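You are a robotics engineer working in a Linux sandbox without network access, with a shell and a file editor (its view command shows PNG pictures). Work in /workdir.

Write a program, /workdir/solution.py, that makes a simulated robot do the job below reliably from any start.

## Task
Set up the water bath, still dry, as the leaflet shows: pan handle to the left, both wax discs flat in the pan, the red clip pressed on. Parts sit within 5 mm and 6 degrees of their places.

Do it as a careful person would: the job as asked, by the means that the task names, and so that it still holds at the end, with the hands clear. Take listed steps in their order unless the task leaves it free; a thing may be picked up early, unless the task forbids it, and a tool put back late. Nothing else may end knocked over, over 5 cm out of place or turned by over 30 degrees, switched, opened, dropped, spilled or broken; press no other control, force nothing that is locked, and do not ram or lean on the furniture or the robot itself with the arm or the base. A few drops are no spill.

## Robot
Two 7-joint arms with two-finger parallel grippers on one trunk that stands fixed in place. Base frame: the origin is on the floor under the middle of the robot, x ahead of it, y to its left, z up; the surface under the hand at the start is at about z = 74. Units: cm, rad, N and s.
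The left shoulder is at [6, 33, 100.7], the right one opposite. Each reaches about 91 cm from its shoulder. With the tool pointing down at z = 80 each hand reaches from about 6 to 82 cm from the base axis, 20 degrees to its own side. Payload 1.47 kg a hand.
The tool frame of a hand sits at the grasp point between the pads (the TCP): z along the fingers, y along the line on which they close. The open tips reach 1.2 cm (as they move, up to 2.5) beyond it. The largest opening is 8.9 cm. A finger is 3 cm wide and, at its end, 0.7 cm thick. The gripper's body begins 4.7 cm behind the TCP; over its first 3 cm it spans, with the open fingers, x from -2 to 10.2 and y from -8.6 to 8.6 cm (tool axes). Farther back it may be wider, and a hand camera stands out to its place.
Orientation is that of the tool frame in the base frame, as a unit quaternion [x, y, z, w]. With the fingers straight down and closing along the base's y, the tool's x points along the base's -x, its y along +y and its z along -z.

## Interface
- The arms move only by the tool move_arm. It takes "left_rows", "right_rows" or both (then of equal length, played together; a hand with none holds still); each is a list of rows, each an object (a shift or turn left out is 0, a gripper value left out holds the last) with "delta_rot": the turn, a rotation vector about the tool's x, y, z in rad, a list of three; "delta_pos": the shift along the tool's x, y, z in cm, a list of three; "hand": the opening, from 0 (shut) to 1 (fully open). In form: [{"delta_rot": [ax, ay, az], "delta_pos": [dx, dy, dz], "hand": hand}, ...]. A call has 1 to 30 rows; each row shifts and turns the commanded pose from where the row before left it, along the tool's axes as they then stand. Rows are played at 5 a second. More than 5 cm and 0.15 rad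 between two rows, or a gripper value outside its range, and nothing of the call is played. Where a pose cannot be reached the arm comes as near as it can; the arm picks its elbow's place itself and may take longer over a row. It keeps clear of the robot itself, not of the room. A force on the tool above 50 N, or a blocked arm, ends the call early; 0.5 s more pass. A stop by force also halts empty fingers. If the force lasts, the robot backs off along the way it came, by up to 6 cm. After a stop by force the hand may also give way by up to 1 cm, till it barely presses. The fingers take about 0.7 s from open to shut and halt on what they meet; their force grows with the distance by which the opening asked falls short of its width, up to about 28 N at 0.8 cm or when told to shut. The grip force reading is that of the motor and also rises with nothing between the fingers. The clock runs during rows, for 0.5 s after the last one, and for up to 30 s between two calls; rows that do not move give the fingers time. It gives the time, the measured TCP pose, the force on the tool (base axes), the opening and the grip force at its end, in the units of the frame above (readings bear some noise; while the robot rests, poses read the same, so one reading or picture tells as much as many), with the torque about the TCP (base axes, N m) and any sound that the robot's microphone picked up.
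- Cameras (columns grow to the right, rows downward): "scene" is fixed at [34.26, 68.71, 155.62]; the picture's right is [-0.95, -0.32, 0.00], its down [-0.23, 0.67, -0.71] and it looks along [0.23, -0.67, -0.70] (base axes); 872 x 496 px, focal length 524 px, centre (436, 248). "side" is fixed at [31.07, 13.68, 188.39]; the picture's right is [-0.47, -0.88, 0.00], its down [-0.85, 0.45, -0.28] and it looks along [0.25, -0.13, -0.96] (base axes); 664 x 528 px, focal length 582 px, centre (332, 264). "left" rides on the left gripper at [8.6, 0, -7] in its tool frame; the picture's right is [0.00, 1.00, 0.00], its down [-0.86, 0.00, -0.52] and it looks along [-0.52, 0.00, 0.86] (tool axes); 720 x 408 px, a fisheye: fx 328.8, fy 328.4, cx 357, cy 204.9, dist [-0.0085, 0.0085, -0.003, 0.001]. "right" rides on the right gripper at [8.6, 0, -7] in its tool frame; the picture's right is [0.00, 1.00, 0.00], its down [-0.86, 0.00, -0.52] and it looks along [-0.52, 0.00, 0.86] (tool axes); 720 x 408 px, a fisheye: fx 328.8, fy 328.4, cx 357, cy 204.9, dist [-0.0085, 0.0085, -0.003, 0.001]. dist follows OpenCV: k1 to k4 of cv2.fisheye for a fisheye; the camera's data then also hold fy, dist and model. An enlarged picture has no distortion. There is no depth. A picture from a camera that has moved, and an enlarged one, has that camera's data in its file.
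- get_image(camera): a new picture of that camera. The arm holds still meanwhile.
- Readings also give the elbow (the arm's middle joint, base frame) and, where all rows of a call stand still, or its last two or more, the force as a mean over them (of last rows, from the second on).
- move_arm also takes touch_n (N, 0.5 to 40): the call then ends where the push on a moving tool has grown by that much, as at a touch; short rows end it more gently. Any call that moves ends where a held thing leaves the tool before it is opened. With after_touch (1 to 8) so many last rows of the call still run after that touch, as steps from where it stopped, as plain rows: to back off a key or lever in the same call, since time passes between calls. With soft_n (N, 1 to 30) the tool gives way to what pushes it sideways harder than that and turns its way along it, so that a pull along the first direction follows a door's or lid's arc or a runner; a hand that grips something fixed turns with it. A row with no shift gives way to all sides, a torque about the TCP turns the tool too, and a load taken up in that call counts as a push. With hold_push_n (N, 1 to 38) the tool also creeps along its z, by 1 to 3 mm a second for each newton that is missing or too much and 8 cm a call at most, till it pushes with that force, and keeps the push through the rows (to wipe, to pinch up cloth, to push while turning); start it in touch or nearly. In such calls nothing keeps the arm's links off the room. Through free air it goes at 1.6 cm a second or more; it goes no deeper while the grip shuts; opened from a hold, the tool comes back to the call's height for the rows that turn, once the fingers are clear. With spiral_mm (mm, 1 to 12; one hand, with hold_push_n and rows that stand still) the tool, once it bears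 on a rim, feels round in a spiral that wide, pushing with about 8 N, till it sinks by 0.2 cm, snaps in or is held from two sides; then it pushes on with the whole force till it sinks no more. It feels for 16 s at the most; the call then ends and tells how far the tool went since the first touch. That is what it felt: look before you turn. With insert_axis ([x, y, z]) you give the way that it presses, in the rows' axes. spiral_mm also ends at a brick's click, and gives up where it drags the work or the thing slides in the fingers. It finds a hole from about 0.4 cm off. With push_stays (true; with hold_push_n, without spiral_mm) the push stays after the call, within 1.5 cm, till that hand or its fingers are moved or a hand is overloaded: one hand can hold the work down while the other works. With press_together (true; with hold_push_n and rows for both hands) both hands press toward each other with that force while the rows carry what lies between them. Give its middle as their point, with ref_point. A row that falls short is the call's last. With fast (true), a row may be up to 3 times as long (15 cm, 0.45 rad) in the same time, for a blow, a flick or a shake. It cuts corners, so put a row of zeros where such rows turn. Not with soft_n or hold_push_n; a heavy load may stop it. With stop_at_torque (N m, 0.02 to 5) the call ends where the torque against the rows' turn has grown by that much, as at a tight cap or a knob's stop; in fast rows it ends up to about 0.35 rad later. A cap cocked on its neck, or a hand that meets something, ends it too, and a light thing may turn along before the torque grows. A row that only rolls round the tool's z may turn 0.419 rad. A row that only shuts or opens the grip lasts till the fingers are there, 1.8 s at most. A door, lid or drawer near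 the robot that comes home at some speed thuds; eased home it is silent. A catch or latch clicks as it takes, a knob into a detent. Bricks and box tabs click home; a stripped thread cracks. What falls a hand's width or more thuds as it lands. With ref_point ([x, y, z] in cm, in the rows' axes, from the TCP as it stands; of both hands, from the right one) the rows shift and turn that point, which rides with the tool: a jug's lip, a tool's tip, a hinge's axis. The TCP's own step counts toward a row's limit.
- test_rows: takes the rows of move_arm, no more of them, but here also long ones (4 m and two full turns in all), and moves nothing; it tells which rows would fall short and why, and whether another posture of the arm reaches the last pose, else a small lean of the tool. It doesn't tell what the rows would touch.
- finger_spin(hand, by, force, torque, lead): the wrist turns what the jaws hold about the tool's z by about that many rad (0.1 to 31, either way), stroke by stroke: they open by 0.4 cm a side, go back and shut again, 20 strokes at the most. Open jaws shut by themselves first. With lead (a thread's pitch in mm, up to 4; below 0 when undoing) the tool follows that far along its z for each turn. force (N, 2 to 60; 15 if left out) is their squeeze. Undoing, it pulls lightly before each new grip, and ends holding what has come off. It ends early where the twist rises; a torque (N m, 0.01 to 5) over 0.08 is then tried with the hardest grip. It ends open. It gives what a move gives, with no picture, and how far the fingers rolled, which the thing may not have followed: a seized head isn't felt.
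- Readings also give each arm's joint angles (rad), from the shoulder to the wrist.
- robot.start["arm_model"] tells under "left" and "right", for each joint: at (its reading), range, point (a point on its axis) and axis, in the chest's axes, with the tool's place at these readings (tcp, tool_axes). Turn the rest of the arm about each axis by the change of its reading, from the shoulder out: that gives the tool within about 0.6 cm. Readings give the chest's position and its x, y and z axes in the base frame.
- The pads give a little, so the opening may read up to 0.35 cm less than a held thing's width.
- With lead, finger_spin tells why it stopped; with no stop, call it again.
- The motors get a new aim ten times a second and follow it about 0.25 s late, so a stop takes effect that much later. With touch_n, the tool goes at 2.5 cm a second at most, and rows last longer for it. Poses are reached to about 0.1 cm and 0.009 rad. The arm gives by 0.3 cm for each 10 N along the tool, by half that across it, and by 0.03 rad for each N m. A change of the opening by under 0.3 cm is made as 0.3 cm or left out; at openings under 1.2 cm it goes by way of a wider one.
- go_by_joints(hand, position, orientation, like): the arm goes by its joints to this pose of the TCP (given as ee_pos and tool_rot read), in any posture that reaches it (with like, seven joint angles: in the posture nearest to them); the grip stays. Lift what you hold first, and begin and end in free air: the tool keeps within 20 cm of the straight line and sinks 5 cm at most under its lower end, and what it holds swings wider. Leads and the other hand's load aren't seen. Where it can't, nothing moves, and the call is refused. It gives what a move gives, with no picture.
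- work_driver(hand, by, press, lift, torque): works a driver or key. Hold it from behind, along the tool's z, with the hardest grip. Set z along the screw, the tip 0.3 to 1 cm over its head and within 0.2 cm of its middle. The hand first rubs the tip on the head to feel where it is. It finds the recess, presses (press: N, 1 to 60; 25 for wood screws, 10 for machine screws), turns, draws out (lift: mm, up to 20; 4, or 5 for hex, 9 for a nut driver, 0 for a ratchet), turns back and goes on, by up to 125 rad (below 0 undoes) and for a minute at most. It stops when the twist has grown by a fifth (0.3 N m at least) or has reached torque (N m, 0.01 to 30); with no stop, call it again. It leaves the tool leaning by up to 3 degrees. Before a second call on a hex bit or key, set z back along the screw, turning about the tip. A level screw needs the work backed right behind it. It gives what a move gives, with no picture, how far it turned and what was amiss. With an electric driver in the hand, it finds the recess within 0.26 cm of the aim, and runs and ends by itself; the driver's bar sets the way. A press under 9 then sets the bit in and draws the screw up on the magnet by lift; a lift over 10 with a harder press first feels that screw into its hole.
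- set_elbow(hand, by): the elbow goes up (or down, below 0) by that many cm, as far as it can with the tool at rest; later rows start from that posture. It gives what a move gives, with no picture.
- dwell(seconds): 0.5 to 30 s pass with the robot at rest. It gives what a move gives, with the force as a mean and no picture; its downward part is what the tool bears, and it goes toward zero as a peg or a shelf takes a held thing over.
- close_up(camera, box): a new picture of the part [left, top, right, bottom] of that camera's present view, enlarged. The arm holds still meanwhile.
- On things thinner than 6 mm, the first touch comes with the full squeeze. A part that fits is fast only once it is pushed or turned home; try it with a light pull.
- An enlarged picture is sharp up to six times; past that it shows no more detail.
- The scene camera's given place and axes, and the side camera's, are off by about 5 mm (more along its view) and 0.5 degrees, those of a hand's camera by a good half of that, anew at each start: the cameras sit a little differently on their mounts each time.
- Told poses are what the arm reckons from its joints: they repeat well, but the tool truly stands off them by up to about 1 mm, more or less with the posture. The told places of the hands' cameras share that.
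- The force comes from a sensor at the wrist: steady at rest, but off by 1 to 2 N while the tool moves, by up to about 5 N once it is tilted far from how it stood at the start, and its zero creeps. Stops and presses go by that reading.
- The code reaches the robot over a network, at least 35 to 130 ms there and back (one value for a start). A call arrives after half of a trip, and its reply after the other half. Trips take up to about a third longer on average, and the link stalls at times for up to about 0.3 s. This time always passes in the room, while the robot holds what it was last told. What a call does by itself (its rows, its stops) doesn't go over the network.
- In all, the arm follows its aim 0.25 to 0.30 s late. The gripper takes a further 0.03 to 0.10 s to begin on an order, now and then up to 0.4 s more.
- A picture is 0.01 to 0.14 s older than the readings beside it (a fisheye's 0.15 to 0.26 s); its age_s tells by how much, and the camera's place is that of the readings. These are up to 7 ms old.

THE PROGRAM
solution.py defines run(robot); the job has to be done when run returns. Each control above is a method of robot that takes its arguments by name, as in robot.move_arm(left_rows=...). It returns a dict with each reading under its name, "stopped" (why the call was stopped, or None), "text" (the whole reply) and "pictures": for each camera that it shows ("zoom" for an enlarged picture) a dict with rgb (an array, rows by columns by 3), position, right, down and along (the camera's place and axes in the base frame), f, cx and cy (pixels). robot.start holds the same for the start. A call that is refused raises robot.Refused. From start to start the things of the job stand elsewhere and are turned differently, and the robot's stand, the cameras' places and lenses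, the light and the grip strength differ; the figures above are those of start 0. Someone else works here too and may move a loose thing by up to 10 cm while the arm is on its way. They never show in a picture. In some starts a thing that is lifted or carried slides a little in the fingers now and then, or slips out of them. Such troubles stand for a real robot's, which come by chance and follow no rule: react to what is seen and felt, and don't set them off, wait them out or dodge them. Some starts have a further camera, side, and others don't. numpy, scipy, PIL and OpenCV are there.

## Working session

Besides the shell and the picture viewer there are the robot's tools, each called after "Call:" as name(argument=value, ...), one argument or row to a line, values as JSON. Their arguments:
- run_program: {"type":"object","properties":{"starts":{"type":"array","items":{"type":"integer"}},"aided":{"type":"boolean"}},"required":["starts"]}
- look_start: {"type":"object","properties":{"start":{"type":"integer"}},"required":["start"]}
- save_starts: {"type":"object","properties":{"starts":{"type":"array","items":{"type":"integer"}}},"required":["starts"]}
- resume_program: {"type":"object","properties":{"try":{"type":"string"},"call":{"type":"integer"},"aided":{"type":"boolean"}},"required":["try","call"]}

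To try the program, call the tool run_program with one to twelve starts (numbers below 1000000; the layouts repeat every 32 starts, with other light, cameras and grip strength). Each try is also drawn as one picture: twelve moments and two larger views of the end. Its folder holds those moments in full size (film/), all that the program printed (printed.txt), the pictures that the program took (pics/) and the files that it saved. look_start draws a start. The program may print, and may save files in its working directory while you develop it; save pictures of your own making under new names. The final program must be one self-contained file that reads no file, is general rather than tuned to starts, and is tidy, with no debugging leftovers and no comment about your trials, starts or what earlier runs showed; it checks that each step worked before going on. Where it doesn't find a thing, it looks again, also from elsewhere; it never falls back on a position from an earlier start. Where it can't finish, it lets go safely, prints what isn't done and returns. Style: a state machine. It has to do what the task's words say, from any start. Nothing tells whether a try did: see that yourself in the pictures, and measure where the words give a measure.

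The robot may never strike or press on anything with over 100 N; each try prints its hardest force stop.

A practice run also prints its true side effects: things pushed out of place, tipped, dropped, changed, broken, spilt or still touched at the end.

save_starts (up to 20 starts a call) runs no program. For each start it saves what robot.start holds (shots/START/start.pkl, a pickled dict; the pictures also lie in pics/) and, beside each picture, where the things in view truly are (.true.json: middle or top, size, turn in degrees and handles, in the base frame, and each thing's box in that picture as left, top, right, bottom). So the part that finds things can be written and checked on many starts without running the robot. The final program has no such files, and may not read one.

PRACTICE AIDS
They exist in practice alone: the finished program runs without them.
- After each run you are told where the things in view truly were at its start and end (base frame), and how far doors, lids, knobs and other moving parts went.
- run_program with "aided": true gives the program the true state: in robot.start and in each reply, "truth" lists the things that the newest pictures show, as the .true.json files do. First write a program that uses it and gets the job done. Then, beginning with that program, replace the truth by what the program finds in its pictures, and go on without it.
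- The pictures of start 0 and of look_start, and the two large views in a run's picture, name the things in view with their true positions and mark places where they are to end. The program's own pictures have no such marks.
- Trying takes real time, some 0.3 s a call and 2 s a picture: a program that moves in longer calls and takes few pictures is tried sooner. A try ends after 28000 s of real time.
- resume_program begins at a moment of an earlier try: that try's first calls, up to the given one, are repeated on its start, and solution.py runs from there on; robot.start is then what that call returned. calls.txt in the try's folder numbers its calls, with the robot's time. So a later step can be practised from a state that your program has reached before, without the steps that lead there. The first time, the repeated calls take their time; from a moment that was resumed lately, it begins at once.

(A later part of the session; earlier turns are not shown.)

```bash
cd /workdir; cat src/50_arm.py src/60_parts.py
```

```text
# ---------------------------------------------------------------------------------------------
# Arms
# ---------------------------------------------------------------------------------------------

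class Trouble(Exception):
    """A step did not go as planned."""


def tool_down(yaw, lean=0.0):
    """Fingers down and the camera on the side `yaw`, then leant so that they point that way."""
    return turn(yaw * EZ) @ turn(-lean * EY) @ np.diag([1.0, -1, -1])


def camera_over(eye, R):
    """The tool pose with the axes R whose camera is at a point."""
    return pose(eye - R @ CAMERA_MOUNT[:3, 3], R)


class Chain:
    """An arm's joints, to tell beforehand what it can reach.  All works on stacks of poses."""

    SPARE, LEAST_ELBOW_BEND, MOST_FOREARM_ROLL, LEAST_WRIST_BEND = 0.22, 0.78, 2.0, 0.25

    def __init__(self, model, chest, tool):
        self.rest, self.tool = np.array(model["at"]), tool
        self.points = apply(chest, model["point"])
        self.axes = unit(model["axis"]) @ chest[:3, :3].T
        self.low, self.high = np.transpose(np.add(model["range"], [self.SPARE, -self.SPARE]))
        self.low[3:6] = self.LEAST_ELBOW_BEND, -self.MOST_FOREARM_ROLL, self.LEAST_WRIST_BEND
        self.high[4] = self.MOST_FOREARM_ROLL

    def forward(self, joints):
        """Tool poses, and the joints' axes and points."""
        R, p = np.tile(np.eye(3), (len(joints), 1, 1)), np.zeros((len(joints), 3))
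        axes, points = [], []
        for axis, point, angle in zip(self.axes, self.points, (joints - self.rest).T):
            axes.append(R @ axis)
            points.append(R @ point + p)
            R = R @ turn(np.outer(angle, axis))
            p = points[-1] - R @ point
        moved = np.tile(np.eye(4), (len(joints), 1, 1))
        moved[:, :3, :3], moved[:, :3, 3] = R, p
        return moved @ self.tool, np.stack(axes, axis=1), np.stack(points, axis=1)

    def solve(self, targets, seed=None, slack=0.2):
        """Joint angles for tool poses, and which of the poses are in easy reach."""
        targets = np.asarray(targets)
        joints = self._guess(targets) if seed is None else np.array(seed, float)
        for _ in range(18):
            tools, axes, points = self.forward(joints)
            twist = rotvec(targets[:, :3, :3] @ tools[:, :3, :3].transpose(0, 2, 1))
            miss = np.hstack([targets[:, :3, 3] - tools[:, :3, 3], 25 * twist])
            rates = np.concatenate([np.cross(axes, tools[:, None, :3, 3] - points), 25 * axes], 2)
            ease = -joints * [0, 0, 0.3, 0, 0.05, 0, 0]
            rest = miss - np.einsum("nj,njk->nk", ease, rates)
            pull = np.linalg.solve(rates.transpose(0, 2, 1) @ rates + np.eye(6), rest[..., None])
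            step = ease + (rates @ pull)[..., 0]
            joints += step / np.maximum(1, np.abs(step).max(axis=1, keepdims=True) / 0.5)
            joints[:, :6] = np.clip(joints[:, :6], self.low[:6], self.high[:6])
        if seed is None:
            joints[:, 6] = wrap(joints[:, 6])
        return joints, (np.linalg.norm(miss, axis=1) < slack) & (np.abs(joints[:, 6]) < self.high[6] + slack / 10)

    def _guess(self, targets):
        wrist = targets[:, :3, 3] - 25 * targets[:, :3, 2] - self.points[0]
        joints = np.tile([0, 0.2, 0, 1.8, 0, 1.2, 0], (len(targets), 1)).astype(float)
        joints[:, 0] = np.arctan2(wrist[:, 1], wrist[:, 0]) * self.axes[0, 2]
        tools, axes, _ = self.forward(joints)
        twist = rotvec(targets[:, :3, :3] @ tools[:, :3, :3].transpose(0, 2, 1))
        joints[:, 6] = np.sum(twist * axes[:, 6], axis=1)
        return joints

    def strain(self, joints):
        """A cost for postures near the limits of reach, or with the upper arm leaning back."""
        excess = [0.05 - joints[:, 1], 1.15 - joints[:, 3], np.abs(joints[:, 4]) - 0.9,
                  0.6 - joints[:, 5], np.abs(joints[:, 6]) - 2.3]
        return np.array([2, 3, 0.5, 2, 2]) @ np.maximum(excess, 0)


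class Arm:
    """One arm with its readings and its camera."""

    def __init__(self, robot, side):
        self.robot, self.side, self.reading = robot, side, robot.start
        chest = pose(robot.start["chest position"], np.transpose(robot.start["chest axes"]))
        self.chain = Chain(robot.start["arm_model"][side], chest, self.tool)
        self.outward = np.sign(self.chain.points[0, 1])
        self.aim = self.seen_tool = self.tool
        self.lens = robot.start["pictures"][side]
        self.camera_error, self.calibrated = np.eye(4), False
        self.heard = ""
        self.parking = pose((56, 50 * self.outward, 111), tool_down(0))

    def read(self, name):
        return np.array(self.reading[f"{self.side}_{name}"], float)

    @property
    def tool(self):
        return pose(self.read("ee_pos"), Rotation.from_quat(self.read("tool_rot")).as_matrix())

    @property
    def gap(self):
        return float(self.read("finger_gap"))

    @property
    def joints(self):
        return self.read("joint angles")

    @property
    def push(self):
        """The force with which the tool bears down."""
        return self.read("contact_force")[2]

    def rows_to(self, targets, step, turn_step):
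        """Rows that lead the commanded pose through the targets, with the pose after each."""
        rows, poses, last = [], [], self.aim
        for target in targets:
            distance, angle = separation(last, target)
            count, first = int(max(distance / step, angle / turn_step)) + 1, last
            for k in range(1, count + 1):
                poses.append(blend(first, target, k / count))
                change, last = inverse(last) @ poses[-1], poses[-1]
                rows.append({"delta_pos": change[:3, 3].tolist(),
                             "delta_rot": rotvec(change[:3, :3]).tolist()})
        return rows, poses

    def play(self, rows, **options):
        self.reading = self.robot.move_arm(**{self.side + "_rows": rows}, **options)
        self.heard += str(self.reading.get("heard") or "")
        return self.reading["stopped"]

    def move(self, targets, step=3.5, turn_step=0.13, gap=None, **options):
        """Go through the target poses; the fingers narrow to `gap` first, or widen to it last.
        Returns why the arm stopped early, or None."""
        rows, poses = self.rows_to(targets, step, turn_step)
        if gap is not None:
            rows[0 if gap < self.gap else -1]["hand"] = float(np.clip(gap / FULL_GAP, 0, 1))
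        for first in range(0, len(rows), 30):
            stopped = self.play(rows[first:first + 30], **options)
            self.aim = self.tool if stopped else poses[first:first + 30][-1]
            if stopped:
                return stopped
        return None

    def set_gap(self, gap):
        self.play([{"hand": float(np.clip(gap / FULL_GAP, 0, 1))}])

    def squeeze(self, width):
        """Shut the fingers firmly on a thing of some width.  Returns whether anything holds them apart."""
        asked = max(width - 1.0, 0.0)
        self.set_gap(asked)
        return self.gap - asked > min(0.3, width / 2)

    def rest(self, seconds=0.5):
        self.reading = self.robot.dwell(seconds=seconds)

    @property
    def swivel(self):
        """How far the elbow has wandered from standing upright."""
        return abs(self.joints[2])

    def raise_elbow(self):
        self.reading = self.robot.set_elbow(hand=self.side, by=15)

    def go_by_joints(self, target):
        joints = self.chain.solve([target])[0][0]
        self.reading = self.robot.go_by_joints(
            hand=self.side, position=target[:3, 3].tolist(),
            orientation=Rotation.from_matrix(target[:3, :3]).as_quat().tolist(),
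            like=joints.tolist())
        self.aim = target

    def look(self, points=None):
        """A close-up of some points of the base frame, or of the middle of the camera's view."""
        self.rest()
        size = np.array(self.lens["rgb"].shape[1::-1])
        middle, half = size / 2, size[1] / 2
        if points is not None:
            local = apply(inverse(self.tool @ CAMERA_MOUNT), points)
            spread = self.lens["f"] * angle_between(local, EZ)[:, None] * unit(local[:, :2])
            pixels = np.clip(spread + [self.lens["cx"], self.lens["cy"]], 0, size)
            half = np.clip(np.ptp(pixels, axis=0).max() / 2 + 10, 40, half)
            middle = np.clip((pixels.min(axis=0) + pixels.max(axis=0)) / 2, half, size - half)
        corners = np.concatenate([middle - half, middle + half])
        picture = self.robot.close_up(camera=self.side, box=[int(c) for c in corners])["pictures"]["zoom"]
        axes = np.transpose([picture[name] for name in ("right", "down", "along")])
        told = pose(picture["position"], Rotation.from_matrix(axes).as_matrix())
        self.seen_tool = told @ inverse(CAMERA_MOUNT)
        return View(picture, told @ self.camera_error, [(fingers_shape(self.gap), self.seen_tool)])

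    def calibrate(self):
        """Find how the camera truly sits on its mount from where it sees the fingers."""
        errors = []
        for gap in (6.5, 3.0):
            self.set_gap(gap)
            view = self.look(apply(self.tool, box_corners(both(1.6), both(gap / 2 + 1.6), (-2.5, finger_reach(gap)))))
            fingers, tool = view.covers.pop()
            fit = fit_shape(fingers, tool, [view], blur=(0.3, 0.2, 0.1, 0.05, 0.03, 0.02, 0.015),
                            hold=np.diag([10, 10, 10, 4e4, 4e4, 4e4]))
            if fit.score > 0.5:
                errors.append(inverse(view.camera) @ tool @ inverse(fit.pose) @ view.camera)
        self.calibrated = len(errors) == 2 and separation(*errors)[0] < 0.12
        if errors:
            self.camera_error = self.camera_error @ blend(errors[0], errors[-1], 0.5)



# ---------------------------------------------------------------------------------------------
# The parts, their grasps and their places
# ---------------------------------------------------------------------------------------------

@dataclass(eq=False)
class Grasp:
    """The TCP's pose in a part's frame, the width between the pads, how poor a hold it is, and
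    whether it serves to seat the part or only to move it about."""
    tool: np.ndarray
    width: float
    cost: float = 0.0
    seats: bool = True


def pinches(point, across, down, width, bite, leans, spins=(0,), cost=0.0, slide=1.0, seats=True):
    """Grasps that close along `across` on a point, with the pads' lowest corner `bite` past it.
    They lean about the closing line, slide towards that corner, and spin about the part's z."""
    grasps = []
    for spin, lean, y in itertools.product(spins, leans, (across, -across)):
        z = turn(lean * DEG * across) @ down
        x = np.cross(y, z)
        dip = x @ down
        aside = np.clip(3 * dip, -slide, slide)
        depth = (bite - (PAD_CORNER - abs(aside)) * abs(dip)) / (z @ down)
        tool = pose(point - aside * x + (depth - finger_reach(width)) * z, np.column_stack([x, y, z]))
        grasps.append(Grasp(pose(R=turn(spin * EZ)) @ tool, width, cost + abs(lean) / 50, seats))
    return grasps


def either_way(*leans):
    return [0] + [sign * lean for lean in leans for sign in both(1)]


POT_GRASPS = pinches((6.94, 0, 4.8), EX, -EZ, 0.44, 1.5, either_way(15, 30), yaws(24), slide=0)
TRIVET_GRASPS = (pinches((0.6, 0, 1.0), EY, -EZ, 7.58, 0.75, either_way(8, 16, 30), yaws(3), slide=0)
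                 + pinches((2.92, 0, 1.0), EX, -EZ, 1.73, 0.75, either_way(10), cost=0.5, slide=0,
                           spins=[(gap + off) * DEG for gap in (60, 180, 300) for off in either_way(10, 20)])
                 + pinches((5.6, 0, 1.0), EY, -EZ, 0.54, 0.75, either_way(15, 30, 45), yaws(3), 1.5, slide=0))
COLLAR_GRASPS = pinches((5.85, 0, 0.9), EX, -EZ, 3.49, 0.65, either_way(8, 16), yaws(24), slide=0)
PAN_GRASPS = (pinches((4.17, 0, 7.2), EX, -EZ, 0.65, 1.4, either_way(15, 30), yaws(24), slide=0)
              + pinches((-7.8, 0, 7.8), EY, -EZ, 1.74, 1.3, either_way(15, 30, 45), cost=1.5, slide=0))
DISC_GRASPS = (pinches((0, 0, 1.1), EX, -EZ, 5.18, 0.7, either_way(4, 8), yaws(8, np.pi), slide=0)
               + pinches((0, 0, 1.1), EX, -EZ, 5.18, 0.8, either_way(16, 30, 45)[1:], yaws(8, np.pi), seats=False))
CLIP_GRASPS = (pinches((SLOT_X, 0, 1.5), EY, -EZ, 2.36, 0.9, either_way(10, 20, 30, 45, 60))
               + pinches((0, 0, 1.6), EX, -EZ, 3.28, 0.9, either_way(10, 20, 30, 45, 60), cost=1.5))
THERMOMETER_GRASPS = (pinches((0, 0, 0.61), EY, -EX, 3.78, 1.3, (0, -15, -25, -35, -45, -55), yaws(24), slide=0.6)
                      + pinches((0, 0, -2.6), EY, -EX, 0.28, 1.1, either_way(20), yaws(24), 1.5, 0, seats=False))
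for dial_grasp in THERMOMETER_GRASPS:
    dial_grasp.cost += 3 * (dial_grasp.seats and dial_grasp.tool[2, 0] > 0)
CLIP_PRESSES = pinches((SLOT_X, 0, CLIP_TOP), EY, -EZ, 0, -0.5, either_way(10, 20))

ANY_SPIN = yaws(24)
CLOSE_BLUR = (0.4, 0.25, 0.15, 0.08, 0.05, 0.03)


@dataclass(eq=False)
class Part:
    """A thing of the job.  Its seat lies at `offset` from its `base`, and `spins` are the turns
    about its axis that leave it as it is.  A part that `follows` is fitted to its base.

    On its way down it is clear of the rest `hover` above its seat, has `play` to the sides, and
    can no longer miss from `guided` above it.  It is let go at one of the heights `falls`."""
    name: str
    looks: Looks
    grasps: list = ()
    spins: tuple = (0.0,)
    base: "Part" = None
    offset: tuple = (0, 0, 0)
    follows: bool = False
    hover: float = 0.0
    play: tuple = (0.15, 0.15)
    guided: float = 0.45
    falls: tuple = (0.0,)
    pose: np.ndarray = None
    placed: bool = False
    picks: int = 0
    adjustments: int = 0

    @property
    def shape(self):
        return self.looks.shape

    def outline(self, scale):
        return apply(self.pose, self.shape.centre + scale * (self.shape.outline - self.shape.centre))

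    def alike(self, T):
        return [T @ pose(R=turn(spin * EZ)) for spin in self.spins]

    def nearest_alike(self, T, other):
        return min(self.alike(T), key=lambda same: separation(same, other)[1])

    def errors(self, place):
        """By what distance and angle the part misses a place."""
        distance, angle = separation(self.pose, self.nearest_alike(place, self.pose))
        if self.spins is ANY_SPIN:
            angle = angle_between(self.pose[:3, 2], place[:3, 2])
        return distance, angle

    def rests_on(self, other):
        return self.placed and self.base is not None and (self.base is other or self.base.rests_on(other))

    def fit(self, starts, views, others, hold=None):
        """The best fit to some views, searching narrowly and widely from each of some poses.
        The first is the likeliest, and a spin that does not show stays as it is there."""
        def worth(fit):
            distance, angle = separation(fit.pose, starts[0])
            return fit.score * fit.count ** 0.25 * (1 - 0.03 * distance - 0.3 * angle)

        fits = [fit_shape(self.shape, start, views, others, CLOSE_BLUR[widest:], hold)
                for start in starts for widest in (3, 2, 0)]
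        if self.spins is ANY_SPIN:
            R = starts[0][:3, :3]
            for fit in fits:
                fit.pose = pose(fit.pose[:3, 3], turn_onto(R[:, 2], fit.pose[:3, 2]) @ R)
        return max(fits, key=worth)

    def settled(self, fit, views, others):
        """A fit, set level if the views bear that out as well."""
        if tilt(fit.pose) < 12 * DEG:
            level = self.fit([levelled(fit.pose, self.shape.centre)], views, others, LEVEL)
            if level.score > fit.score - 0.04:
                return level
        return fit


class Scene:
    """What is known to stand where.  The parts are in the leaflet's order."""

    def __init__(self):
        self.warmer = Part("warmer", WARMER_LOOKS, placed=True)
        self.pot = Part("pot", POT_LOOKS, POT_GRASPS, yaws(2), self.warmer, (0, 0, PLATE_TOP), hover=2.0)
        self.trivet = Part("trivet", TRIVET_LOOKS, TRIVET_GRASPS, yaws(3), self.pot, (0, 0, 0.47),
                           hover=7.3, falls=(0, 0.3, 0.6, 1.2))
        self.collar = Part("collar", COLLAR_LOOKS, COLLAR_GRASPS, yaws(2), self.pot, (0, 0, 5.33), hover=2.5)
        self.pan = Part("pan", PAN_LOOKS, PAN_GRASPS, (0,), self.collar, (0, 0, -3.3), hover=6.2,
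                        play=(0.25, 0.25))
        self.discs = [Part(f"{name} wax disc", DISC_LOOKS, DISC_GRASPS, ANY_SPIN, self.pan, (0, 0, z),
                           hover=3.0, falls=np.array([7.7, 8.2]) - z)
                      for name, z in (("lower", 0.35), ("upper", 1.95))]
        self.clip = Part("clip", CLIP_LOOKS, CLIP_GRASPS, (0,), self.pan, (TAB_X - SLOT_X, 0, 8.65),
                         follows=True, hover=3.2, play=(0.025, 0.15), guided=1.1)
        self.thermometer = Part("thermometer", THERMOMETER_LOOKS, THERMOMETER_GRASPS, ANY_SPIN, self.clip,
                                (EYE_X, 0, 2.8), follows=True, hover=8.6, play=(0.3, 0.3), guided=4.0)
        self.parts = [self.pot, self.trivet, self.collar, self.pan, *self.discs, self.clip, self.thermometer]
        self.covers = {self.pot: self.collar, self.trivet: self.collar, self.discs[0]: self.discs[1],
                       self.clip: self.thermometer}
        self.leaflet = None

    @property
    def board_level(self):
        return 0.0 if self.warmer.pose is None else self.warmer.pose[2, 3]

    @property
    def table_level(self):
        return self.board_level - BOARD_THICKNESS

    def ground(self):
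        return [(shape, self.warmer.pose) for shape in (BOARD, TABLE) if self.warmer.pose is not None]

    def fixtures(self):
        if self.warmer.pose is None:
            return []
        return [(shape, self.warmer.pose) for shape in (BLOCK, PEG)] + [self.leaflet] * bool(self.leaflet)

    def things(self, without=None):
        """All that stands on the ground, as (shape, pose) pairs."""
        return self.fixtures() + [(part.shape, part.pose) for part in [self.warmer] + self.parts
                                  if part is not without and part.pose is not None]

    def before(self, part):
        return self.parts[:self.parts.index(part)]

    def after(self, part):
        return self.parts[self.parts.index(part) + 1:]

    def things_at_turn(self, part):
        """What will stand around when all parts before this one are in their places."""
        return (self.fixtures()
                + [(p.shape, p.pose if p.placed else self.seat(p)) for p in [self.warmer] + self.before(part)]
                + [(p.shape, p.pose) for p in self.after(part) if p.pose is not None])

    def in_turn(self, part):
        return all(earlier.placed for earlier in self.before(part))

    def in_sight(self):
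        """The parts of the bath that no other covers."""
        return [part for part in self.parts if part.placed and not (part in self.covers and self.covers[part].placed)]

    def seat(self, part):
        """Where a part belongs.  Unless it follows its base, it is centred between that and the warmer."""
        base = part.base.pose if part.base.placed else self.seat(part.base)
        if not part.follows:
            aside = (self.warmer.pose[:3, 3] - base[:3, 3]) * [0.5, 0.5, 0]
            base = pose(base[:3, 3] + aside, self.warmer.pose[:3, :3])
        return base @ pose(part.offset)

    def seated(self, part):
        """Whether a part lies in its seat, if perhaps a little shifted or turned."""
        seat = self.seat(part)
        distance, angle = part.errors(seat)
        return (abs(part.pose[2, 3] - seat[2, 3]) < 0.4 and tilt(part.pose) < (9 if part.follows else 4) * DEG
                and distance < (0.5 if part.follows else 1.8) and angle < 25 * DEG)

    def within(self, part, most_distance, most_angle):
        distance, angle = part.errors(self.seat(part))
        return distance < most_distance and angle < most_angle
```

```bash
cd /workdir; cat src/70_planner.py
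```

```text
# ---------------------------------------------------------------------------------------------
# Planning
# ---------------------------------------------------------------------------------------------

LEAST_ROOM, TRAVEL_ROOM, STANDOFF_ROOM = 0.15, 1.5, 2.0
TRAVEL_HEIGHT, LIFT = 4.0, 4.5


@dataclass
class Hold:
    """A hand on a part that lies at `place`.  Opened to `gap`, the hand comes and goes along
    the shift `standoff`."""
    arm: Arm
    grasp: Grasp
    place: np.ndarray
    gap: float
    standoff: np.ndarray
    cost: float

    @property
    def tool(self):
        return self.place @ self.grasp.tool


def reach_costs(arm, tools, rise):
    """The strain of taking each tool pose and of rising from it; infinite out of reach."""
    costs = np.full(len(tools), np.inf)
    slant = angle_between(tools[:, :3, 2], -EZ)
    index = np.flatnonzero(slant < 80 * DEG)
    if len(index):
        low, low_reached = arm.chain.solve(tools[index])
        high, high_reached = arm.chain.solve(tools[index] + pose(rise * EZ) - np.eye(4), low)
        strain = np.maximum(arm.chain.strain(low), arm.chain.strain(high)) + 0.8 * slant[index] ** 3
        costs[index] = np.where(low_reached & high_reached, strain, np.inf)
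    return costs


class Site:
    """The ways for an arm to hold a part at one of some poses, of which lower ones are better.
    With a `hover`, the part is put there from that high above; with none, it is taken away."""

    def __init__(self, arm, shape, grasps, places, things, ground, hover=None):
        self.arm, self.shape, self.grasps, self.places = arm, shape, grasps, np.array(places)
        self.things, self.ground, self.hover = things, ground, hover
        self.openings = (0.7,) if hover else (1.6, 0.8)
        self._costs, self._holds = {}, {}

    def bar(self, indices):
        self._costs.update((index, np.array([np.inf])) for index in indices)

    def least_costs(self, indices):
        """Lower bounds for the costs of some grasps."""
        fresh = [index for index in indices if index not in self._costs]
        if fresh:
            tools = self.places @ np.array([self.grasps[index].tool for index in fresh])[:, None]
            costs = reach_costs(self.arm, tools.reshape(-1, 4, 4), self.hover or LIFT)
            heights = self.places[:, 2, 3] - self.places[:, 2, 3].min()
            self._costs.update(zip(fresh, costs.reshape(len(fresh), -1) + heights))
        return np.array([self._costs[index].min() for index in indices])

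    def hold(self, index):
        """The best hold with one of the grasps, or None."""
        if index not in self._holds:
            self.least_costs([index])
            best, costs = None, self._costs[index]
            for k in np.argsort(costs):
                if costs[k] >= (best.cost - 0.3 if best else np.inf):
                    break
                hold = self._try(self.grasps[index], self.places[k], costs[k])
                if hold and (best is None or hold.cost < best.cost):
                    best = hold
            self._holds[index], self._costs[index] = best, np.array([best.cost if best else np.inf])
        return self._holds[index]

    def _try(self, grasp, place, cost):
        tool, shut = place @ grasp.tool, hand_shape(grasp.width)
        if clearance(shut, tool, self.ground, 1) < 0.1 or any(
                clearance(shut, shifted(tool, up * EZ), self.things, 1) < LEAST_ROOM
                for up in np.arange(0, self.hover or 1, 1.5)):
            return None
        ways = [-tool[:3, 2], unit(EZ - tool[2, 1] * tool[:3, 1])]
        best = None
        for extra, way in itertools.product(self.openings, ways[:1 + (angle_between(*ways) > 5 * DEG)]):
            gap = min(grasp.width + extra, FULL_GAP)
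            room, length = self._way_out(hand_shape(gap), tool, way, place)
            total = cost + 3 * max(0.4 * self.openings[0] - room, 0)
            if room >= LEAST_ROOM and (best is None or total < best.cost) \
                    and self.arm.chain.solve([shifted(tool, length * way)])[1][0]:
                best = Hold(self.arm, grasp, place, gap, length * way, total)
            if best and room >= 0.4 * extra:
                break
        return best

    def _way_out(self, hand, tool, way, place):
        """The least room of the open hand along a way, and how far it must go to be clear."""
        things, least = self.things + [(self.shape, place)], np.inf
        for length in (0, 1, 2, 3, 4.5, 6, 7.5, 9, 10.5, 12, 14, 16, 18):
            room = clearance(hand, shifted(tool, length * way), things, STANDOFF_ROOM)
            least, clear = min(least, room), room >= STANDOFF_ROOM
            if length and not self.hover and least >= LEAST_ROOM:
                carried = clearance(self.shape, shifted(place, length * way), self.things, TRAVEL_ROOM)
                if carried < -0.15:
                    break
                clear = clear and carried >= TRAVEL_ROOM and length * way[2] > TRAVEL_HEIGHT + 0.2
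            if clear or least < LEAST_ROOM:
                return least, length
        return 0.0, 0.0


def best_move(sources, targets, limit=np.inf):
    """The cheapest pair of holds, with one arm and one grasp, from some sites to others."""
    options = []
    for source, target in zip(sources, targets):
        indices = np.arange(len(source.grasps))
        bounds = source.least_costs(indices) + [grasp.cost for grasp in source.grasps]
        indices = indices[np.isfinite(bounds)]
        options += [(bound, index, source, target)
                    for index, bound in zip(indices, bounds[indices] + target.least_costs(indices))]
    best = None
    for bound, index, source, target in sorted(options, key=lambda option: option[0]):
        if bound >= limit:
            break
        pick = source.hold(index)
        put = pick and target.hold(index)
        if put and pick.grasp.cost + pick.cost + put.cost < limit:
            best = Move(pick, put)
            limit = best.cost - 0.2
    return best


@dataclass
class Move:
    pick: Hold
    put: Hold

    @property
    def cost(self):
        return self.pick.grasp.cost + self.pick.cost + self.put.cost


class Planner:
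    """Chooses how a part gets to its seat: at once, or by way of a free spot on the board."""

    def __init__(self, scene, arms, part, grasps=None):
        self.scene, self.arms, self.part, self.grasps = scene, arms, part, grasps or part.grasps
        self.now, self.then = scene.things(part), scene.things_at_turn(part)
        self.seats = self.seat_sites(part.alike(scene.seat(part)))

    def seat_sites(self, seats):
        sites = self.sites([shifted(T, fall * EZ) for T in seats for fall in self.part.falls],
                           self.then, self.part.hover)
        for site in sites:
            site.bar([index for index, grasp in enumerate(self.grasps) if not grasp.seats])
        return sites

    def sites(self, places, things, hover=None):
        return [Site(arm, self.part.shape, self.grasps, places, things, self.scene.ground(), hover)
                for arm in self.arms]

    def direct(self, limit=np.inf):
        """The move to the seat, once it is the part's turn."""
        return best_move(self.sites([self.part.pose], self.then), self.seats, limit)

    def hold_in_place(self):
        """A hold on the part that leaves it where it is, or None."""
        sites = self.sites([self.part.pose], self.now, 1.0)
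        move = best_move(sites, sites)
        return move and move.pick

    def free_spots(self, stance):
        """Groups of poses on the board in which the part would lie clear of all else, best first."""
        shape, warmer = self.part.shape, self.scene.warmer.pose
        spots = []
        for x, y in itertools.product(range(-32, 33, 4), range(-13, 12, 4)):
            places, rooms = [], []
            for yaw in yaws(8):
                R = turn(yaw * EZ) @ stance
                T = pose((x, y, 0) - R @ shape.centre * [1, 1, 0] - (shape.outline @ R[2]).min() * EZ, R)
                if np.all(BOARD.solids[0].distance(apply(T, shape.outline) * [1, 1, 0] - EZ) < 0):
                    places.append(warmer @ T)
                    rooms.append(clearance(shape, places[-1], self.now + self.then, 7))
            places = [T for T, room in zip(places, rooms) if room > 1.5]
            if places:
                way = separation(places[0], self.part.pose)[0]
                spots.append((0.05 * way + 0.06 * abs(x) - np.sum(rooms) / 8, places))
        return [places for _, places in sorted(spots, key=lambda spot: spot[0])]

    def by_spot(self, limit):
        """A move to a spot from which the seat can be reached, for less than `limit` in all."""
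        sources, best = self.sites([self.part.pose], self.now), None
        for tried, places in enumerate(self.free_spots(self.part.looks.stances[0])[:12]):
            for place in places:
                first = best_move(sources, self.sites([place], self.now, LIFT), limit)
                second = first and best_move(self.sites([place], self.then), self.seats, limit - first.cost)
                if second:
                    best, limit = first, first.cost + second.cost
            if best and tried >= 1:
                break
        return best


def route(arm, target, bodies, scene, things):
    """Tool poses that lead to a target.  The straight way is raised, and drawn towards the
    shoulder, as far as reach and the things in the way ask.  `bodies` are the (shape, pose)
    pairs that ride with the tool."""
    first, last = arm.chain.solve([arm.aim, target])[0]
    first[6] = arm.joints[6] + wrap(first[6] - arm.joints[6])
    count = int(max(separation(arm.aim, target)[0] / 3, np.abs(last - first).max() / 0.13)) + 2
    line = arm.chain.forward(np.linspace(first, last, count))[0]
    line[:, :3, 3] = np.linspace(arm.aim[:3, 3], target[:3, 3], count)
    line[0], line[-1] = arm.aim, target
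    inward = unit((arm.chain.points[0] - line[count // 2, :3, 3]) * [1, 1, 0])
    grid = np.tile(line[:, None, None], (1, 16, 5, 1, 1))
    grid[..., :3, 3] += 1.5 * np.arange(16)[:, None, None] * EZ + 2.5 * np.arange(5)[:, None] * inward
    seeds = np.repeat(np.linspace(first, last, count), 16 * 5, axis=0)
    reached = arm.chain.solve(grid.reshape(-1, 4, 4), seeds)[1].reshape(grid.shape[:3])
    start, goal = (0, 0, 0), (count - 1, 0, 0)
    reached[goal] = True

    @lru_cache(maxsize=None)
    def room(node):
        return min(clearance(shape, grid[node] @ T, things, TRAVEL_ROOM) for shape, T in bodies)

    def roomy(node):
        lowest = min(apply(grid[node] @ T, shape.outline)[:, 2].min() for shape, T in bodies)
        return lowest > scene.board_level + TRAVEL_HEIGHT and room(node) >= TRAVEL_ROOM

    def length(a, b):
        return np.linalg.norm(np.subtract(a, b) * [3, 1.5, 3.5])

    queue, paths = [(0.0, 0.0, [start])], {}
    while queue:
        _, cost, path = heapq.heappop(queue)
        node = path[-1]
        sideways = len(path) > 1 and node[::2] != path[-2][::2]
        if node in paths or (sideways and not roomy(node)) \
                or room(node) < min(LEAST_ROOM, room(start) - 0.1, room(goal) - 0.1):
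            continue
        if node == goal:
            return [grid[step] for step in path[1:]]
        paths[node] = path
        steps = itertools.product((0, 1), (-1, 0, 1), (-1, 0, 1)) if roomy(node) else ((0, -1, 0), (0, 1, 0))
        for step in steps:
            ahead = tuple(int(k) for k in np.add(node, step))
            if min(ahead) >= 0 and np.all(np.less(ahead, reached.shape)) and reached[ahead] and ahead not in paths:
                further = cost + length(node, ahead)
                heapq.heappush(queue, (further + 1.2 * length(ahead, goal), further, path + [ahead]))
    raise Trouble(f"the {arm.side} hand finds no free way")


def vantages(arm, shape, T, things, ground):
    """Two tool poses from which the hand's camera sees much of a thing, from different sides."""
    centre, tools, costs = apply(T, shape.centre), [], []
    for further, yaw, lean in itertools.product((0, 6), yaws(12), (0, 18, 36, 54)):
        R = tool_down(yaw, lean * DEG)
        eye = centre - (15 + 1.3 * shape.radius + further) * R @ CAMERA_MOUNT[:3, 2]
        tools.append(camera_over(eye, R))
        costs.append(0.05 * further)
    tools = np.array(tools)
    costs += reach_costs(arm, tools, 1.5)
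    eyes, joints = (tools @ CAMERA_MOUNT)[:, :3, 3], arm.chain.solve(tools)[0]
    for k in np.flatnonzero(np.isfinite(costs)):
        if clearance(hand_shape(FULL_GAP), tools[k], things + ground + [(shape, T)], 3) < 3:
            costs[k] = np.inf
        else:
            edges = apply(T, shape.edges[facing_edges(shape, apply(inverse(T), eyes[k])), :3])
            costs[k] += 5 * np.mean(~in_sight(edges, eyes[k], things + [(fingers_shape(FULL_GAP), tools[k])]))
    apart = angle_between(eyes[:, None] - centre, eyes[None] - centre)
    pairs = ((costs + 0.15 * np.linalg.norm(joints - arm.joints, axis=1))[:, None] + costs[None]
             + 0.15 * np.linalg.norm(joints[:, None] - joints[None], axis=2)
             + 4 * np.maximum(35 * DEG - apart, 0))
    if not np.isfinite(pairs.min()):
        raise Trouble(f"the {arm.side} hand finds no place to look from")
    return tools[list(np.unravel_index(pairs.argmin(), pairs.shape))]
```

```bash
cd /workdir; cat src/80_skills.py src/90_job.py
```

```text
# ---------------------------------------------------------------------------------------------
# Skills
# ---------------------------------------------------------------------------------------------

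WORKSPACE = np.array([(36, -62, 72), (100, 62, 88)])
FIRST_STATIONS = [((61, 40, 115), 0, 22), ((61, 13, 115), 0, 22)]
LAST_STATIONS = [((54, 48, 116), -50, 15), ((64, 24, 112), -80, 25), ((57, 9, 114), -20, 30)]
GOOD_SCORE = 0.45
TOUCH, MOST_PUSH = 2.5, 45.0


class Lost(Trouble):
    """A thing is not where it was believed to be."""


class Worker:
    """Moves the arms about the scene, looks at it, and keeps what is known of it up to date."""

    def __init__(self, robot):
        self.arms = [Arm(robot, side) for side in ("left", "right")]
        self.scene = Scene()
        self.arm = None
        self.held = None
        self.grip = None

    def nearest_arm(self, T):
        """The arm to work at a pose with; the one at work is favoured."""
        return min(self.arms, key=lambda arm: np.linalg.norm(arm.chain.points[0] - T[:3, 3]) - 10 * (arm is self.arm))

    def travel(self, arm, target, gap=None):
        """Take a hand through free air to a pose, with the other hand out of the way."""
        if self.arm not in (None, arm) or (arm.swivel > 1.2 and not self.held and target is not arm.parking):
            self.park()
        self.arm = arm
        bodies = [(hand_shape(min(arm.gap, gap or FULL_GAP)), np.eye(4))]
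        if self.held:
            bodies.append((self.held.shape, inverse(self.grip.tool)))
        path = route(arm, target, bodies, self.scene, self.scene.things(self.held))
        self.follow(path, gap=gap)
        if 0.4 < arm.swivel < 1.3 and arm.joints[1] > 0.3:
            arm.raise_elbow()

    def follow(self, path, **options):
        stopped = self.arm.move(path, **options)
        if stopped:
            raise Trouble(f"the {self.arm.side} arm stopped: {stopped}")
        if separation(self.arm.tool, path[-1])[0] > 0.8:
            self.arm.aim = self.arm.tool
            raise Trouble(f"the {self.arm.side} arm fell short")

    def park(self):
        if self.arm:
            self.travel(self.arm, self.arm.parking, FULL_GAP)
            if self.arm.swivel > 0.4:
                self.arm.go_by_joints(self.arm.parking)
        self.arm = None

    # Looking

    def stations(self, thorough):
        """Rounds of (arm, tool pose) to look from: over the workspace, over the bath, and from elsewhere."""
        def spread(stations):
            return [(arm, pose((x, y * arm.outward, z), tool_down(yaw * arm.outward * DEG, lean * DEG)))
                    for arm in sorted(self.arms, key=lambda arm: arm is not self.arm)
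                    for (x, y, z), yaw, lean in stations]

        yield spread(FIRST_STATIONS), not thorough
        if self.scene.warmer.pose is not None:
            arm = self.nearest_arm(self.scene.warmer.pose)
            tools = [camera_over(self.scene.warmer.pose[:3, 3] + shift, tool_down(-30 * DEG * arm.outward, lean * DEG))
                     for shift, lean in (((1, 0, 42), 30), ((-9, 5 * arm.outward, 39), 45))]
            yield [(arm, tool) for tool in tools], True
        yield spread(LAST_STATIONS), True

    def survey(self, thorough):
        """Look over the workspace and find all that is not in its place yet."""
        views = []
        for stations, enough in self.stations(thorough):
            for arm, tool in stations:
                self.travel(arm, tool, FULL_GAP)
                if not arm.calibrated:
                    arm.calibrate()
                    arm.set_gap(FULL_GAP)
                views.append(arm.look())
            if self.find_fixtures(views) and enough and self.find_parts(views):
                return

    def find_fixtures(self, views):
        scene = self.scene
        if scene.warmer.pose is None:
            fit = search(WARMER_LOOKS, views, [(Evidence(views, *WORKSPACE), np.arange(77, 83.1, 0.8))], [])
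            if fit is None:
                return False
            scene.warmer.pose = levelled(fit.pose, WARMER.centre)
        if scene.leaflet is None:
            behind = apply(scene.warmer.pose, BOARD.outline)[:, 0].max() + 1.5
            evidence = Evidence(views, (behind, *WORKSPACE[0, 1:]), WORKSPACE[1])
            fit = search(LEAFLET_LOOKS, views, [(evidence, [scene.table_level])], [], SLIDING)
            scene.leaflet = (LEAFLET, fit.pose) if fit else (LEAFLET_ROOM, scene.warmer.pose @ LEAFLET_ROOM_PLACE)
        return True

    def find_parts(self, views):
        """Search the board and the table, and at any height the bath and where a part last was."""
        scene = self.scene

        def around(T, height):
            low, high = np.add(T[:3, 3] * [1, 1, 0], [(-14, -14, WORKSPACE[0, 2]), (14, 14, scene.board_level + height)])
            return Evidence(views, low, high), np.arange(scene.table_level, high[2], 0.8)

        loose = {part: part.pose for part in scene.parts if not part.placed}
        for part in loose:
            part.pose = None
        height = max(apply(T, shape.outline)[:, 2].max() for shape, T in scene.things() if shape.radius < 15)
        areas = [(Evidence(views, *WORKSPACE), (scene.board_level, scene.table_level)),
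                 around(scene.warmer.pose, height - scene.board_level + 1)]
        for part, last in loose.items():
            others = scene.things()
            fit = search(part.looks, views, areas + ([] if last is None else [around(last, 6)]), others)
            if fit:
                part.pose = part.settled(fit, views, others).pose
                if abs(part.pose[2, 3] - scene.board_level) < 0.3:
                    part.pose[2, 3] = scene.board_level
        lower, upper = scene.discs
        if not lower.placed and upper.pose is not None and (
                lower.pose is None or separation(upper.pose, scene.seat(lower))[0] < 2):
            lower.pose, upper.pose = upper.pose, lower.pose
        return all(part.pose is not None for part in loose)

    def inspect(self, part):
        """Measure a part's pose from close by."""
        arm, scene = self.nearest_arm(part.pose), self.scene
        others = scene.things(part)
        views = []
        for tool in vantages(arm, part.shape, part.pose, others, scene.ground()):
            self.travel(arm, tool, FULL_GAP)
            views.append(arm.look(part.outline(1.2)))
        fit = part.settled(part.fit([part.pose], views, others), views, others)
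        if fit.score < GOOD_SCORE or np.nanmin(fit.scores) < GOOD_SCORE - 0.1:
            raise Lost(f"the {part.name} is not where it was")
        part.pose = fit.pose

    def glance(self, part):
        """Follow a part at rest in one more view; returns how far it lay off."""
        view, others = self.arm.look(part.outline(1.2)), self.scene.things(part)
        if len(visible_edges(part.shape, part.pose, view, others)) < 30:
            return 0.0
        fit = part.fit([part.pose], [view], others, SHIFTING if part.placed else SLIDING)
        if fit.score < GOOD_SCORE:
            raise Lost(f"the {part.name} is not where it was")
        moved, part.pose = separation(part.pose, fit.pose)[0], fit.pose
        return moved

    def measure_grip(self):
        """See how the held part sits in the fingers."""
        arm, part, in_tool = self.arm, self.held, inverse(self.grip.tool)
        part.pose = arm.tool @ in_tool
        view = arm.look(part.outline(1.15))
        tool = arm.seen_tool
        axes = np.kron(np.eye(2), tool[:3, :3])
        starts = [tool @ pose(slide * EZ, turn(swing * DEG * EY)) @ in_tool
                  for slide, swing in [(0, swing) for swing in either_way(6, 14, 25)] + [(0.4, 0)]]
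        fit = part.fit(starts, [view], self.scene.things(part), axes @ IN_FINGERS @ axes.T)
        if fit.score < GOOD_SCORE:
            raise Trouble(f"the {part.name} is not seen in the fingers")
        part.pose, self.grip = fit.pose, Grasp(inverse(fit.pose) @ tool, self.grip.width)

    # Handling

    def feel_towards(self, target, way, slow=0.8):
        """Move to a pose, slowly over the last stretch along `way`.  Returns whether a touch ended it."""
        stopped = None
        if (target[:3, 3] - self.arm.aim[:3, 3]) @ unit(way) > slow:
            stopped = self.arm.move([shifted(target, -slow * unit(way))], step=0.4, touch_n=TOUCH)
        return bool(stopped or self.arm.move([target], step=0.12, touch_n=TOUCH))

    def approach(self, part, hold, gap):
        """Bring a hand to its standoff.  Returns whether the part still lies as planned."""
        self.travel(hold.arm, shifted(hold.tool, hold.standoff), gap)
        return self.glance(part) < 0.5

    def grasp(self, part, hold):
        """From the standoff, close the fingers on a part."""
        arm, tool = hold.arm, part.pose @ hold.grasp.tool
        self.follow([shifted(tool, hold.standoff)])
        if self.feel_towards(tool, -hold.standoff) and separation(arm.tool, tool)[0] > 0.3:
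            arm.move([shifted(tool, hold.standoff)])
            raise Lost(f"the fingers met something on their way to the {part.name}")
        if not arm.squeeze(hold.grasp.width) or abs(arm.gap - hold.grasp.width) > 0.45:
            arm.set_gap(hold.gap)
            arm.move([shifted(tool, hold.standoff)])
            raise Lost(f"the fingers missed the {part.name}")
        self.held, self.grip = part, hold.grasp

    def lift(self, shift):
        start = self.arm.aim
        self.follow([shifted(start, up * EZ) for up in (0.2, 0.6)] + [shifted(start, shift)], step=1.2)

    def lower(self, hold, beyond):
        """Lower the held part till it touches, or is so far `beyond` the place of a hold.  Where
        it catches on the way, try next where the way in is then most likely to be."""
        arm, part, axes = self.arm, self.held, hold.place[:3, :2]
        doubt, steps = np.maximum(part.play, 0.1), np.linspace(-3, 3, 61)
        grid = np.stack(np.meshgrid(steps, steps, indexing="ij"), axis=-1)
        offsets, belief = grid * doubt, np.exp(-0.5 * np.sum(grid ** 2, axis=-1))
        reach = np.hypot(0.7 * np.array(part.play), 0.025) / (doubt * (steps[1] - steps[0]))
        for _ in range(int(5 * np.prod(doubt / part.play)) + 1):
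            chance = ndimage.gaussian_filter(belief, reach, mode="constant")
            goal = shifted(hold.tool, axes @ offsets[np.unravel_index(chance.argmax(), chance.shape)])
            over = shifted(goal, (arm.aim[2, 3] - goal[2, 3]) * EZ)
            stopped = arm.move([over, shifted(goal, -beyond * EZ)], step=0.13, touch_n=TOUCH)
            miss = arm.tool[:3, 3] - hold.tool[:3, 3]
            if stopped and not arm.squeeze(self.grip.width):
                raise Trouble(f"the {part.name} slipped out")
            if not stopped or miss[2] < part.guided:
                return
            belief *= 1 - 0.85 * np.exp(-0.5 * np.sum(((offsets - miss @ axes) / part.play) ** 2, axis=-1))
            arm.move([shifted(arm.aim, 0.35 * EZ)])
        self.lift(1.5 * EZ)
        raise Trouble(f"the {part.name} catches on its way down")

    def release(self, hold):
        """Open the fingers and draw them back."""
        arm, part = self.arm, self.held
        part.pose, self.held = arm.tool @ inverse(self.grip.tool), None
        arm.set_gap(hold.gap)
        self.follow([shifted(arm.aim, hold.standoff)], step=1.0)

    def push_home(self):
        """From a touch, bear down harder and harder till something snaps.  The arm's give to the
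        sides is made up for, as it would tip the work.  Returns whether it snapped."""
        arm = self.arm
        touch, unloaded, zero, arm.heard = arm.tool, arm.aim, arm.push, ""
        while "snap" not in arm.heard and arm.push - zero < MOST_PUSH and touch[2, 3] - arm.tool[2, 3] < 1.5:
            step = 0.8 * np.concatenate([touch[:3, 3] - arm.tool[:3, 3], rotvec(touch[:3, :3] @ arm.tool[:3, :3].T)])
            step[2] = -0.25
            if arm.move([nudged(arm.aim, step, arm.aim[:3, 3])]):
                break
        arm.move([unloaded], step=0.4)
        return "snap" in arm.heard

    def withdraw(self):
        """Rise from whatever the hand has come to, as far as there is room."""
        arm, things = self.arm, self.scene.things(self.held)
        hand, arm.aim = hand_shape(arm.gap), arm.tool
        least, top = min(LEAST_ROOM, clearance(hand, arm.aim, things, 1) - 0.1), arm.aim
        while top[2, 3] < min(arm.aim[2, 3] + 10, self.scene.board_level + 24):
            higher = shifted(top, EZ)
            if clearance(hand, higher, things, 1) < least or not arm.chain.solve([higher])[1][0]:
                break
            top = higher
        arm.move([top], step=1.0)

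    def set_down(self, place=None):
        """Put the held part on the board, at best at a given place."""
        planner = Planner(self.scene, [self.arm], self.held, [self.grip])
        stances = (self.held.looks.stances[0], (self.arm.tool @ inverse(self.grip.tool))[:3, :3])
        spots = (places for stance in stances for places in planner.free_spots(stance))
        for places in itertools.chain([] if place is None else [[place]], spots):
            raised = [shifted(T, up * EZ) for T in places for up in (0, 0.3, 0.7, 1.5, 3)]
            hold = planner.sites(raised, planner.now, LIFT)[0].hold(0)
            if hold:
                self.travel(self.arm, shifted(hold.tool, LIFT * EZ))
                self.feel_towards(shifted(hold.tool, -3.5 * EZ), -EZ, 4.5)
                self.release(hold)
                return
        raise Trouble(f"there is no place to set the {self.held.name} down")

    def free_hand(self):
        """Get the hand that was at work empty and clear."""
        arm, part = self.arm, self.held
        if arm is None:
            return
        if part:
            part.pose = arm.tool @ inverse(self.grip.tool)
            if not arm.squeeze(self.grip.width):
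                self.held = None
            elif part.placed:
                arm.set_gap(self.grip.width + 0.7)
                self.held = None
        self.withdraw()
        if self.held:
            self.set_down()

    def let_go(self):
        """Lower what the hand holds till it touches, and open."""
        arm = self.arm
        self.feel_towards(shifted(arm.aim, (self.scene.table_level - arm.aim[2, 3]) * EZ), -EZ)
        arm.set_gap(self.grip.width + 1.0)
        self.held.pose, self.held = arm.tool @ inverse(self.grip.tool), None
        self.withdraw()


# ---------------------------------------------------------------------------------------------
# The job
# ---------------------------------------------------------------------------------------------

WANTED, ALLOWED = (0.25, 2.5 * DEG), (0.5, 6 * DEG)
AWKWARD = 3.5
MOST_PICKS, MOST_ADJUSTMENTS, MOST_TROUBLES = 9, 3, 20


class State(Enum):
    START = auto()
    SURVEY = auto()
    CHOOSE = auto()
    CHECK = auto()
    PLAN = auto()
    PICK = auto()
    SET_DOWN = auto()
    CARRY = auto()
    PLACE = auto()
    PRESS = auto()
    ADJUST = auto()
    REVIEW = auto()
    RECOVER = auto()
    FINISH = auto()
    END = auto()


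class Job:
    """The state machine.  Each state is a method that returns the next state."""

    def __init__(self, robot):
        self.robot, self.worker = robot, Worker(robot)
        self.scene = self.worker.scene
        self.part = self.move = self.put = None
        self.to_seat = self.snapped = self.reviewed = False
        self.foreseen = set()
        self.troubles = 0

    def run(self, state=State.START):
        while state is not State.END:
            try:
                state = getattr(self, state.name.lower())()
            except (Trouble, self.robot.Refused) as trouble:
                print(f"{state.name.lower()}: {trouble}")
                if state in (State.PICK, State.CARRY, State.PLACE):
                    self.move.pick.grasp.cost += 0.7
                self.troubles += 1
                state = State.RECOVER if self.troubles < MOST_TROUBLES else State.FINISH

    def planner(self, part, grasps=None):
        return Planner(self.scene, self.worker.arms, part, grasps)

    def start(self):
        for arm in self.worker.arms:
            arm.go_by_joints(arm.parking)
        return State.SURVEY

    def survey(self):
        scene, first = self.scene, self.scene.warmer.pose is None
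        self.worker.survey(thorough=not first)
        if scene.warmer.pose is None:
            raise Trouble("the warmer is not in sight")
        if first:
            self.worker.inspect(scene.warmer)
        return State.REVIEW

    def choose(self):
        """Put right what sits a little off.  Else take the leaflet's next part, unless a later
        one has to be moved out of a spot that will be too tight by its turn."""
        scene = self.scene
        for self.part in scene.in_sight():
            if not (self.part.follows or scene.within(self.part, *WANTED) or self.part.adjustments >= MOST_ADJUSTMENTS):
                return State.ADJUST
        waiting = [part for part in scene.parts if not part.placed]
        if not waiting:
            return State.FINISH if self.reviewed else State.REVIEW
        self.part = waiting[0]
        if self.part.pose is None:
            raise Lost(f"the {self.part.name} is not in sight")
        for later in waiting[1:]:
            if later.pose is not None and later not in self.foreseen and later.shape.radius < 5:
                self.foreseen.add(later)
                if self.planner(later).direct(AWKWARD) is None:
                    self.part = later
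                    break
        return State.CHECK

    def check(self):
        """See from close by whether the part is in its seat."""
        scene, part = self.scene, self.part
        if part is scene.clip and scene.in_turn(part) and not part.picks:
            self.worker.inspect(part.base)
        self.worker.inspect(part)
        part.placed = scene.in_turn(part) and scene.seated(part)
        if part.placed and part is scene.clip and not self.snapped:
            part.placed = False
            return State.PRESS
        return State.CHOOSE if part.placed else State.PLAN

    def plan(self):
        scene, part = self.scene, self.part
        if part.picks >= MOST_PICKS:
            return State.FINISH
        planner = self.planner(part)
        direct, detour = planner.direct(), None
        if direct is None or (direct.cost > AWKWARD and not part.picks):
            detour = planner.by_spot(direct.cost - 0.5 if direct else np.inf)
        self.move, self.to_seat = detour or direct, detour is None
        if detour is None and not scene.in_turn(part):
            return State.CHOOSE
        if self.move is None:
            raise Trouble(f"the {part.name} cannot be grasped where it lies")
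        return State.PICK

    def pick(self):
        worker, part, hold = self.worker, self.part, self.move.pick
        if not worker.approach(part, hold, hold.gap):
            return State.CHECK
        part.picks, part.adjustments, self.reviewed = part.picks + 1, 0, False
        worker.grasp(part, hold)
        worker.lift(hold.standoff)
        worker.measure_grip()
        self.put = self.move.put
        return State.CARRY if self.to_seat else State.SET_DOWN

    def set_down(self):
        self.worker.set_down(self.put.place)
        return State.CHOOSE

    def plan_put(self):
        """The hold that seats the part as it now sits in the fingers, at best turned as planned."""
        worker, part = self.worker, self.part
        planner = Planner(self.scene, [worker.arm], part, [worker.grip])
        for site in planner.seat_sites([part.nearest_alike(self.scene.seat(part), self.put.place)]) + planner.seats:
            if site.hold(0):
                return site.hold(0)
        raise Trouble(f"the {part.name} sits badly in the fingers")

    def carry(self):
        """Bring the part over its seat, till the camera sees it there."""
        worker, part = self.worker, self.part
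        self.put = self.plan_put()
        worker.travel(worker.arm, shifted(self.put.tool, part.hover * EZ))
        for _ in range(4):
            worker.measure_grip()
            worker.glance(part.base)
            self.put = self.plan_put()
            above = shifted(self.put.tool, part.hover * EZ)
            distance, angle = separation(worker.arm.aim, above)
            if distance < 1.0 and angle < 8 * DEG:
                worker.follow([above], step=0.5, turn_step=0.05)
            else:
                worker.travel(worker.arm, above)
            if distance < 0.3 and angle < 2 * DEG:
                return State.PLACE
        raise Trouble(f"the {part.name} does not stay put in the fingers")

    def place(self):
        worker, part, seat = self.worker, self.part, self.scene.seat(self.part)
        falls = self.put.place[2, 3] > seat[2, 3] + 0.1
        worker.lower(self.put, 0 if falls else 0.5)
        worker.release(self.put)
        part.pose = shifted(part.pose, (seat[2, 3] - part.pose[2, 3]) * EZ)
        return State.CHECK

    def press(self):
        """Press the clip home with the shut fingertips."""
        worker, clip = self.worker, self.part
        clip.pose = pose(clip.pose[:3, 3], clip.base.pose[:3, :3])
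        hold = self.planner(clip, CLIP_PRESSES).hold_in_place()
        if hold is None:
            raise Trouble("the clip cannot be reached to press it")
        worker.travel(hold.arm, shifted(hold.tool, hold.standoff), 0)
        worker.follow([hold.tool], step=0.5)
        self.snapped = worker.feel_towards(shifted(hold.tool, -1.2 * EZ), -EZ, 1.5) and worker.push_home()
        self.reviewed = False
        worker.follow([shifted(hold.tool, hold.standoff)], step=1.0)
        if not self.snapped:
            hold.grasp.cost += 1.0
            raise Trouble("the clip did not snap on")
        worker.travel(hold.arm, hold.arm.aim, FULL_GAP)
        clip.placed = True
        return State.REVIEW

    def adjust(self):
        """Slide a seated part, with all that it carries, the last bit to its place."""
        worker, scene, part = self.worker, self.scene, self.part
        hold = self.planner(part).hold_in_place()
        part.adjustments += 1 if hold else MOST_ADJUSTMENTS
        if hold is None:
            return State.CHOOSE
        self.reviewed = False
        if worker.approach(part, hold, hold.gap):
            worker.grasp(part, hold)
            before = part.pose
            goal = part.nearest_alike(scene.seat(part), before) @ hold.grasp.tool
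            goal[2, 3] = worker.arm.aim[2, 3]
            worker.arm.move([shifted(worker.arm.aim, 0.15 * EZ), shifted(goal, 0.15 * EZ), goal],
                            step=0.1, turn_step=0.02, touch_n=4 * TOUCH)
            worker.release(hold)
            for other in scene.parts:
                if other.rests_on(part):
                    other.pose = part.pose @ inverse(before) @ other.pose
        return State.REVIEW

    def review(self):
        """Look over what has been built."""
        for part in self.scene.in_sight():
            part.placed = False
            self.worker.inspect(part)
            part.placed = self.scene.seated(part)
        self.reviewed = True
        return State.CHOOSE

    def recover(self):
        self.worker.free_hand()
        self.foreseen.clear()
        return State.SURVEY

    def finish(self):
        """Leave both hands empty and clear, and tell what is not done."""
        worker, scene = self.worker, self.scene
        with suppress(Trouble, self.robot.Refused):
            worker.free_hand()
        with suppress(Trouble, self.robot.Refused):
            if worker.held:
                worker.let_go()
            worker.park()
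        faults = [f"the {part.name} is not {'within its tolerance' if part.placed else 'in place'}"
                  for part in scene.parts if not (part.placed and scene.within(part, *ALLOWED))]
        print("Not done: " + "; ".join(faults) if faults else "The water bath is set up.")
        return State.END


def run(robot):
    Job(robot).run()
```

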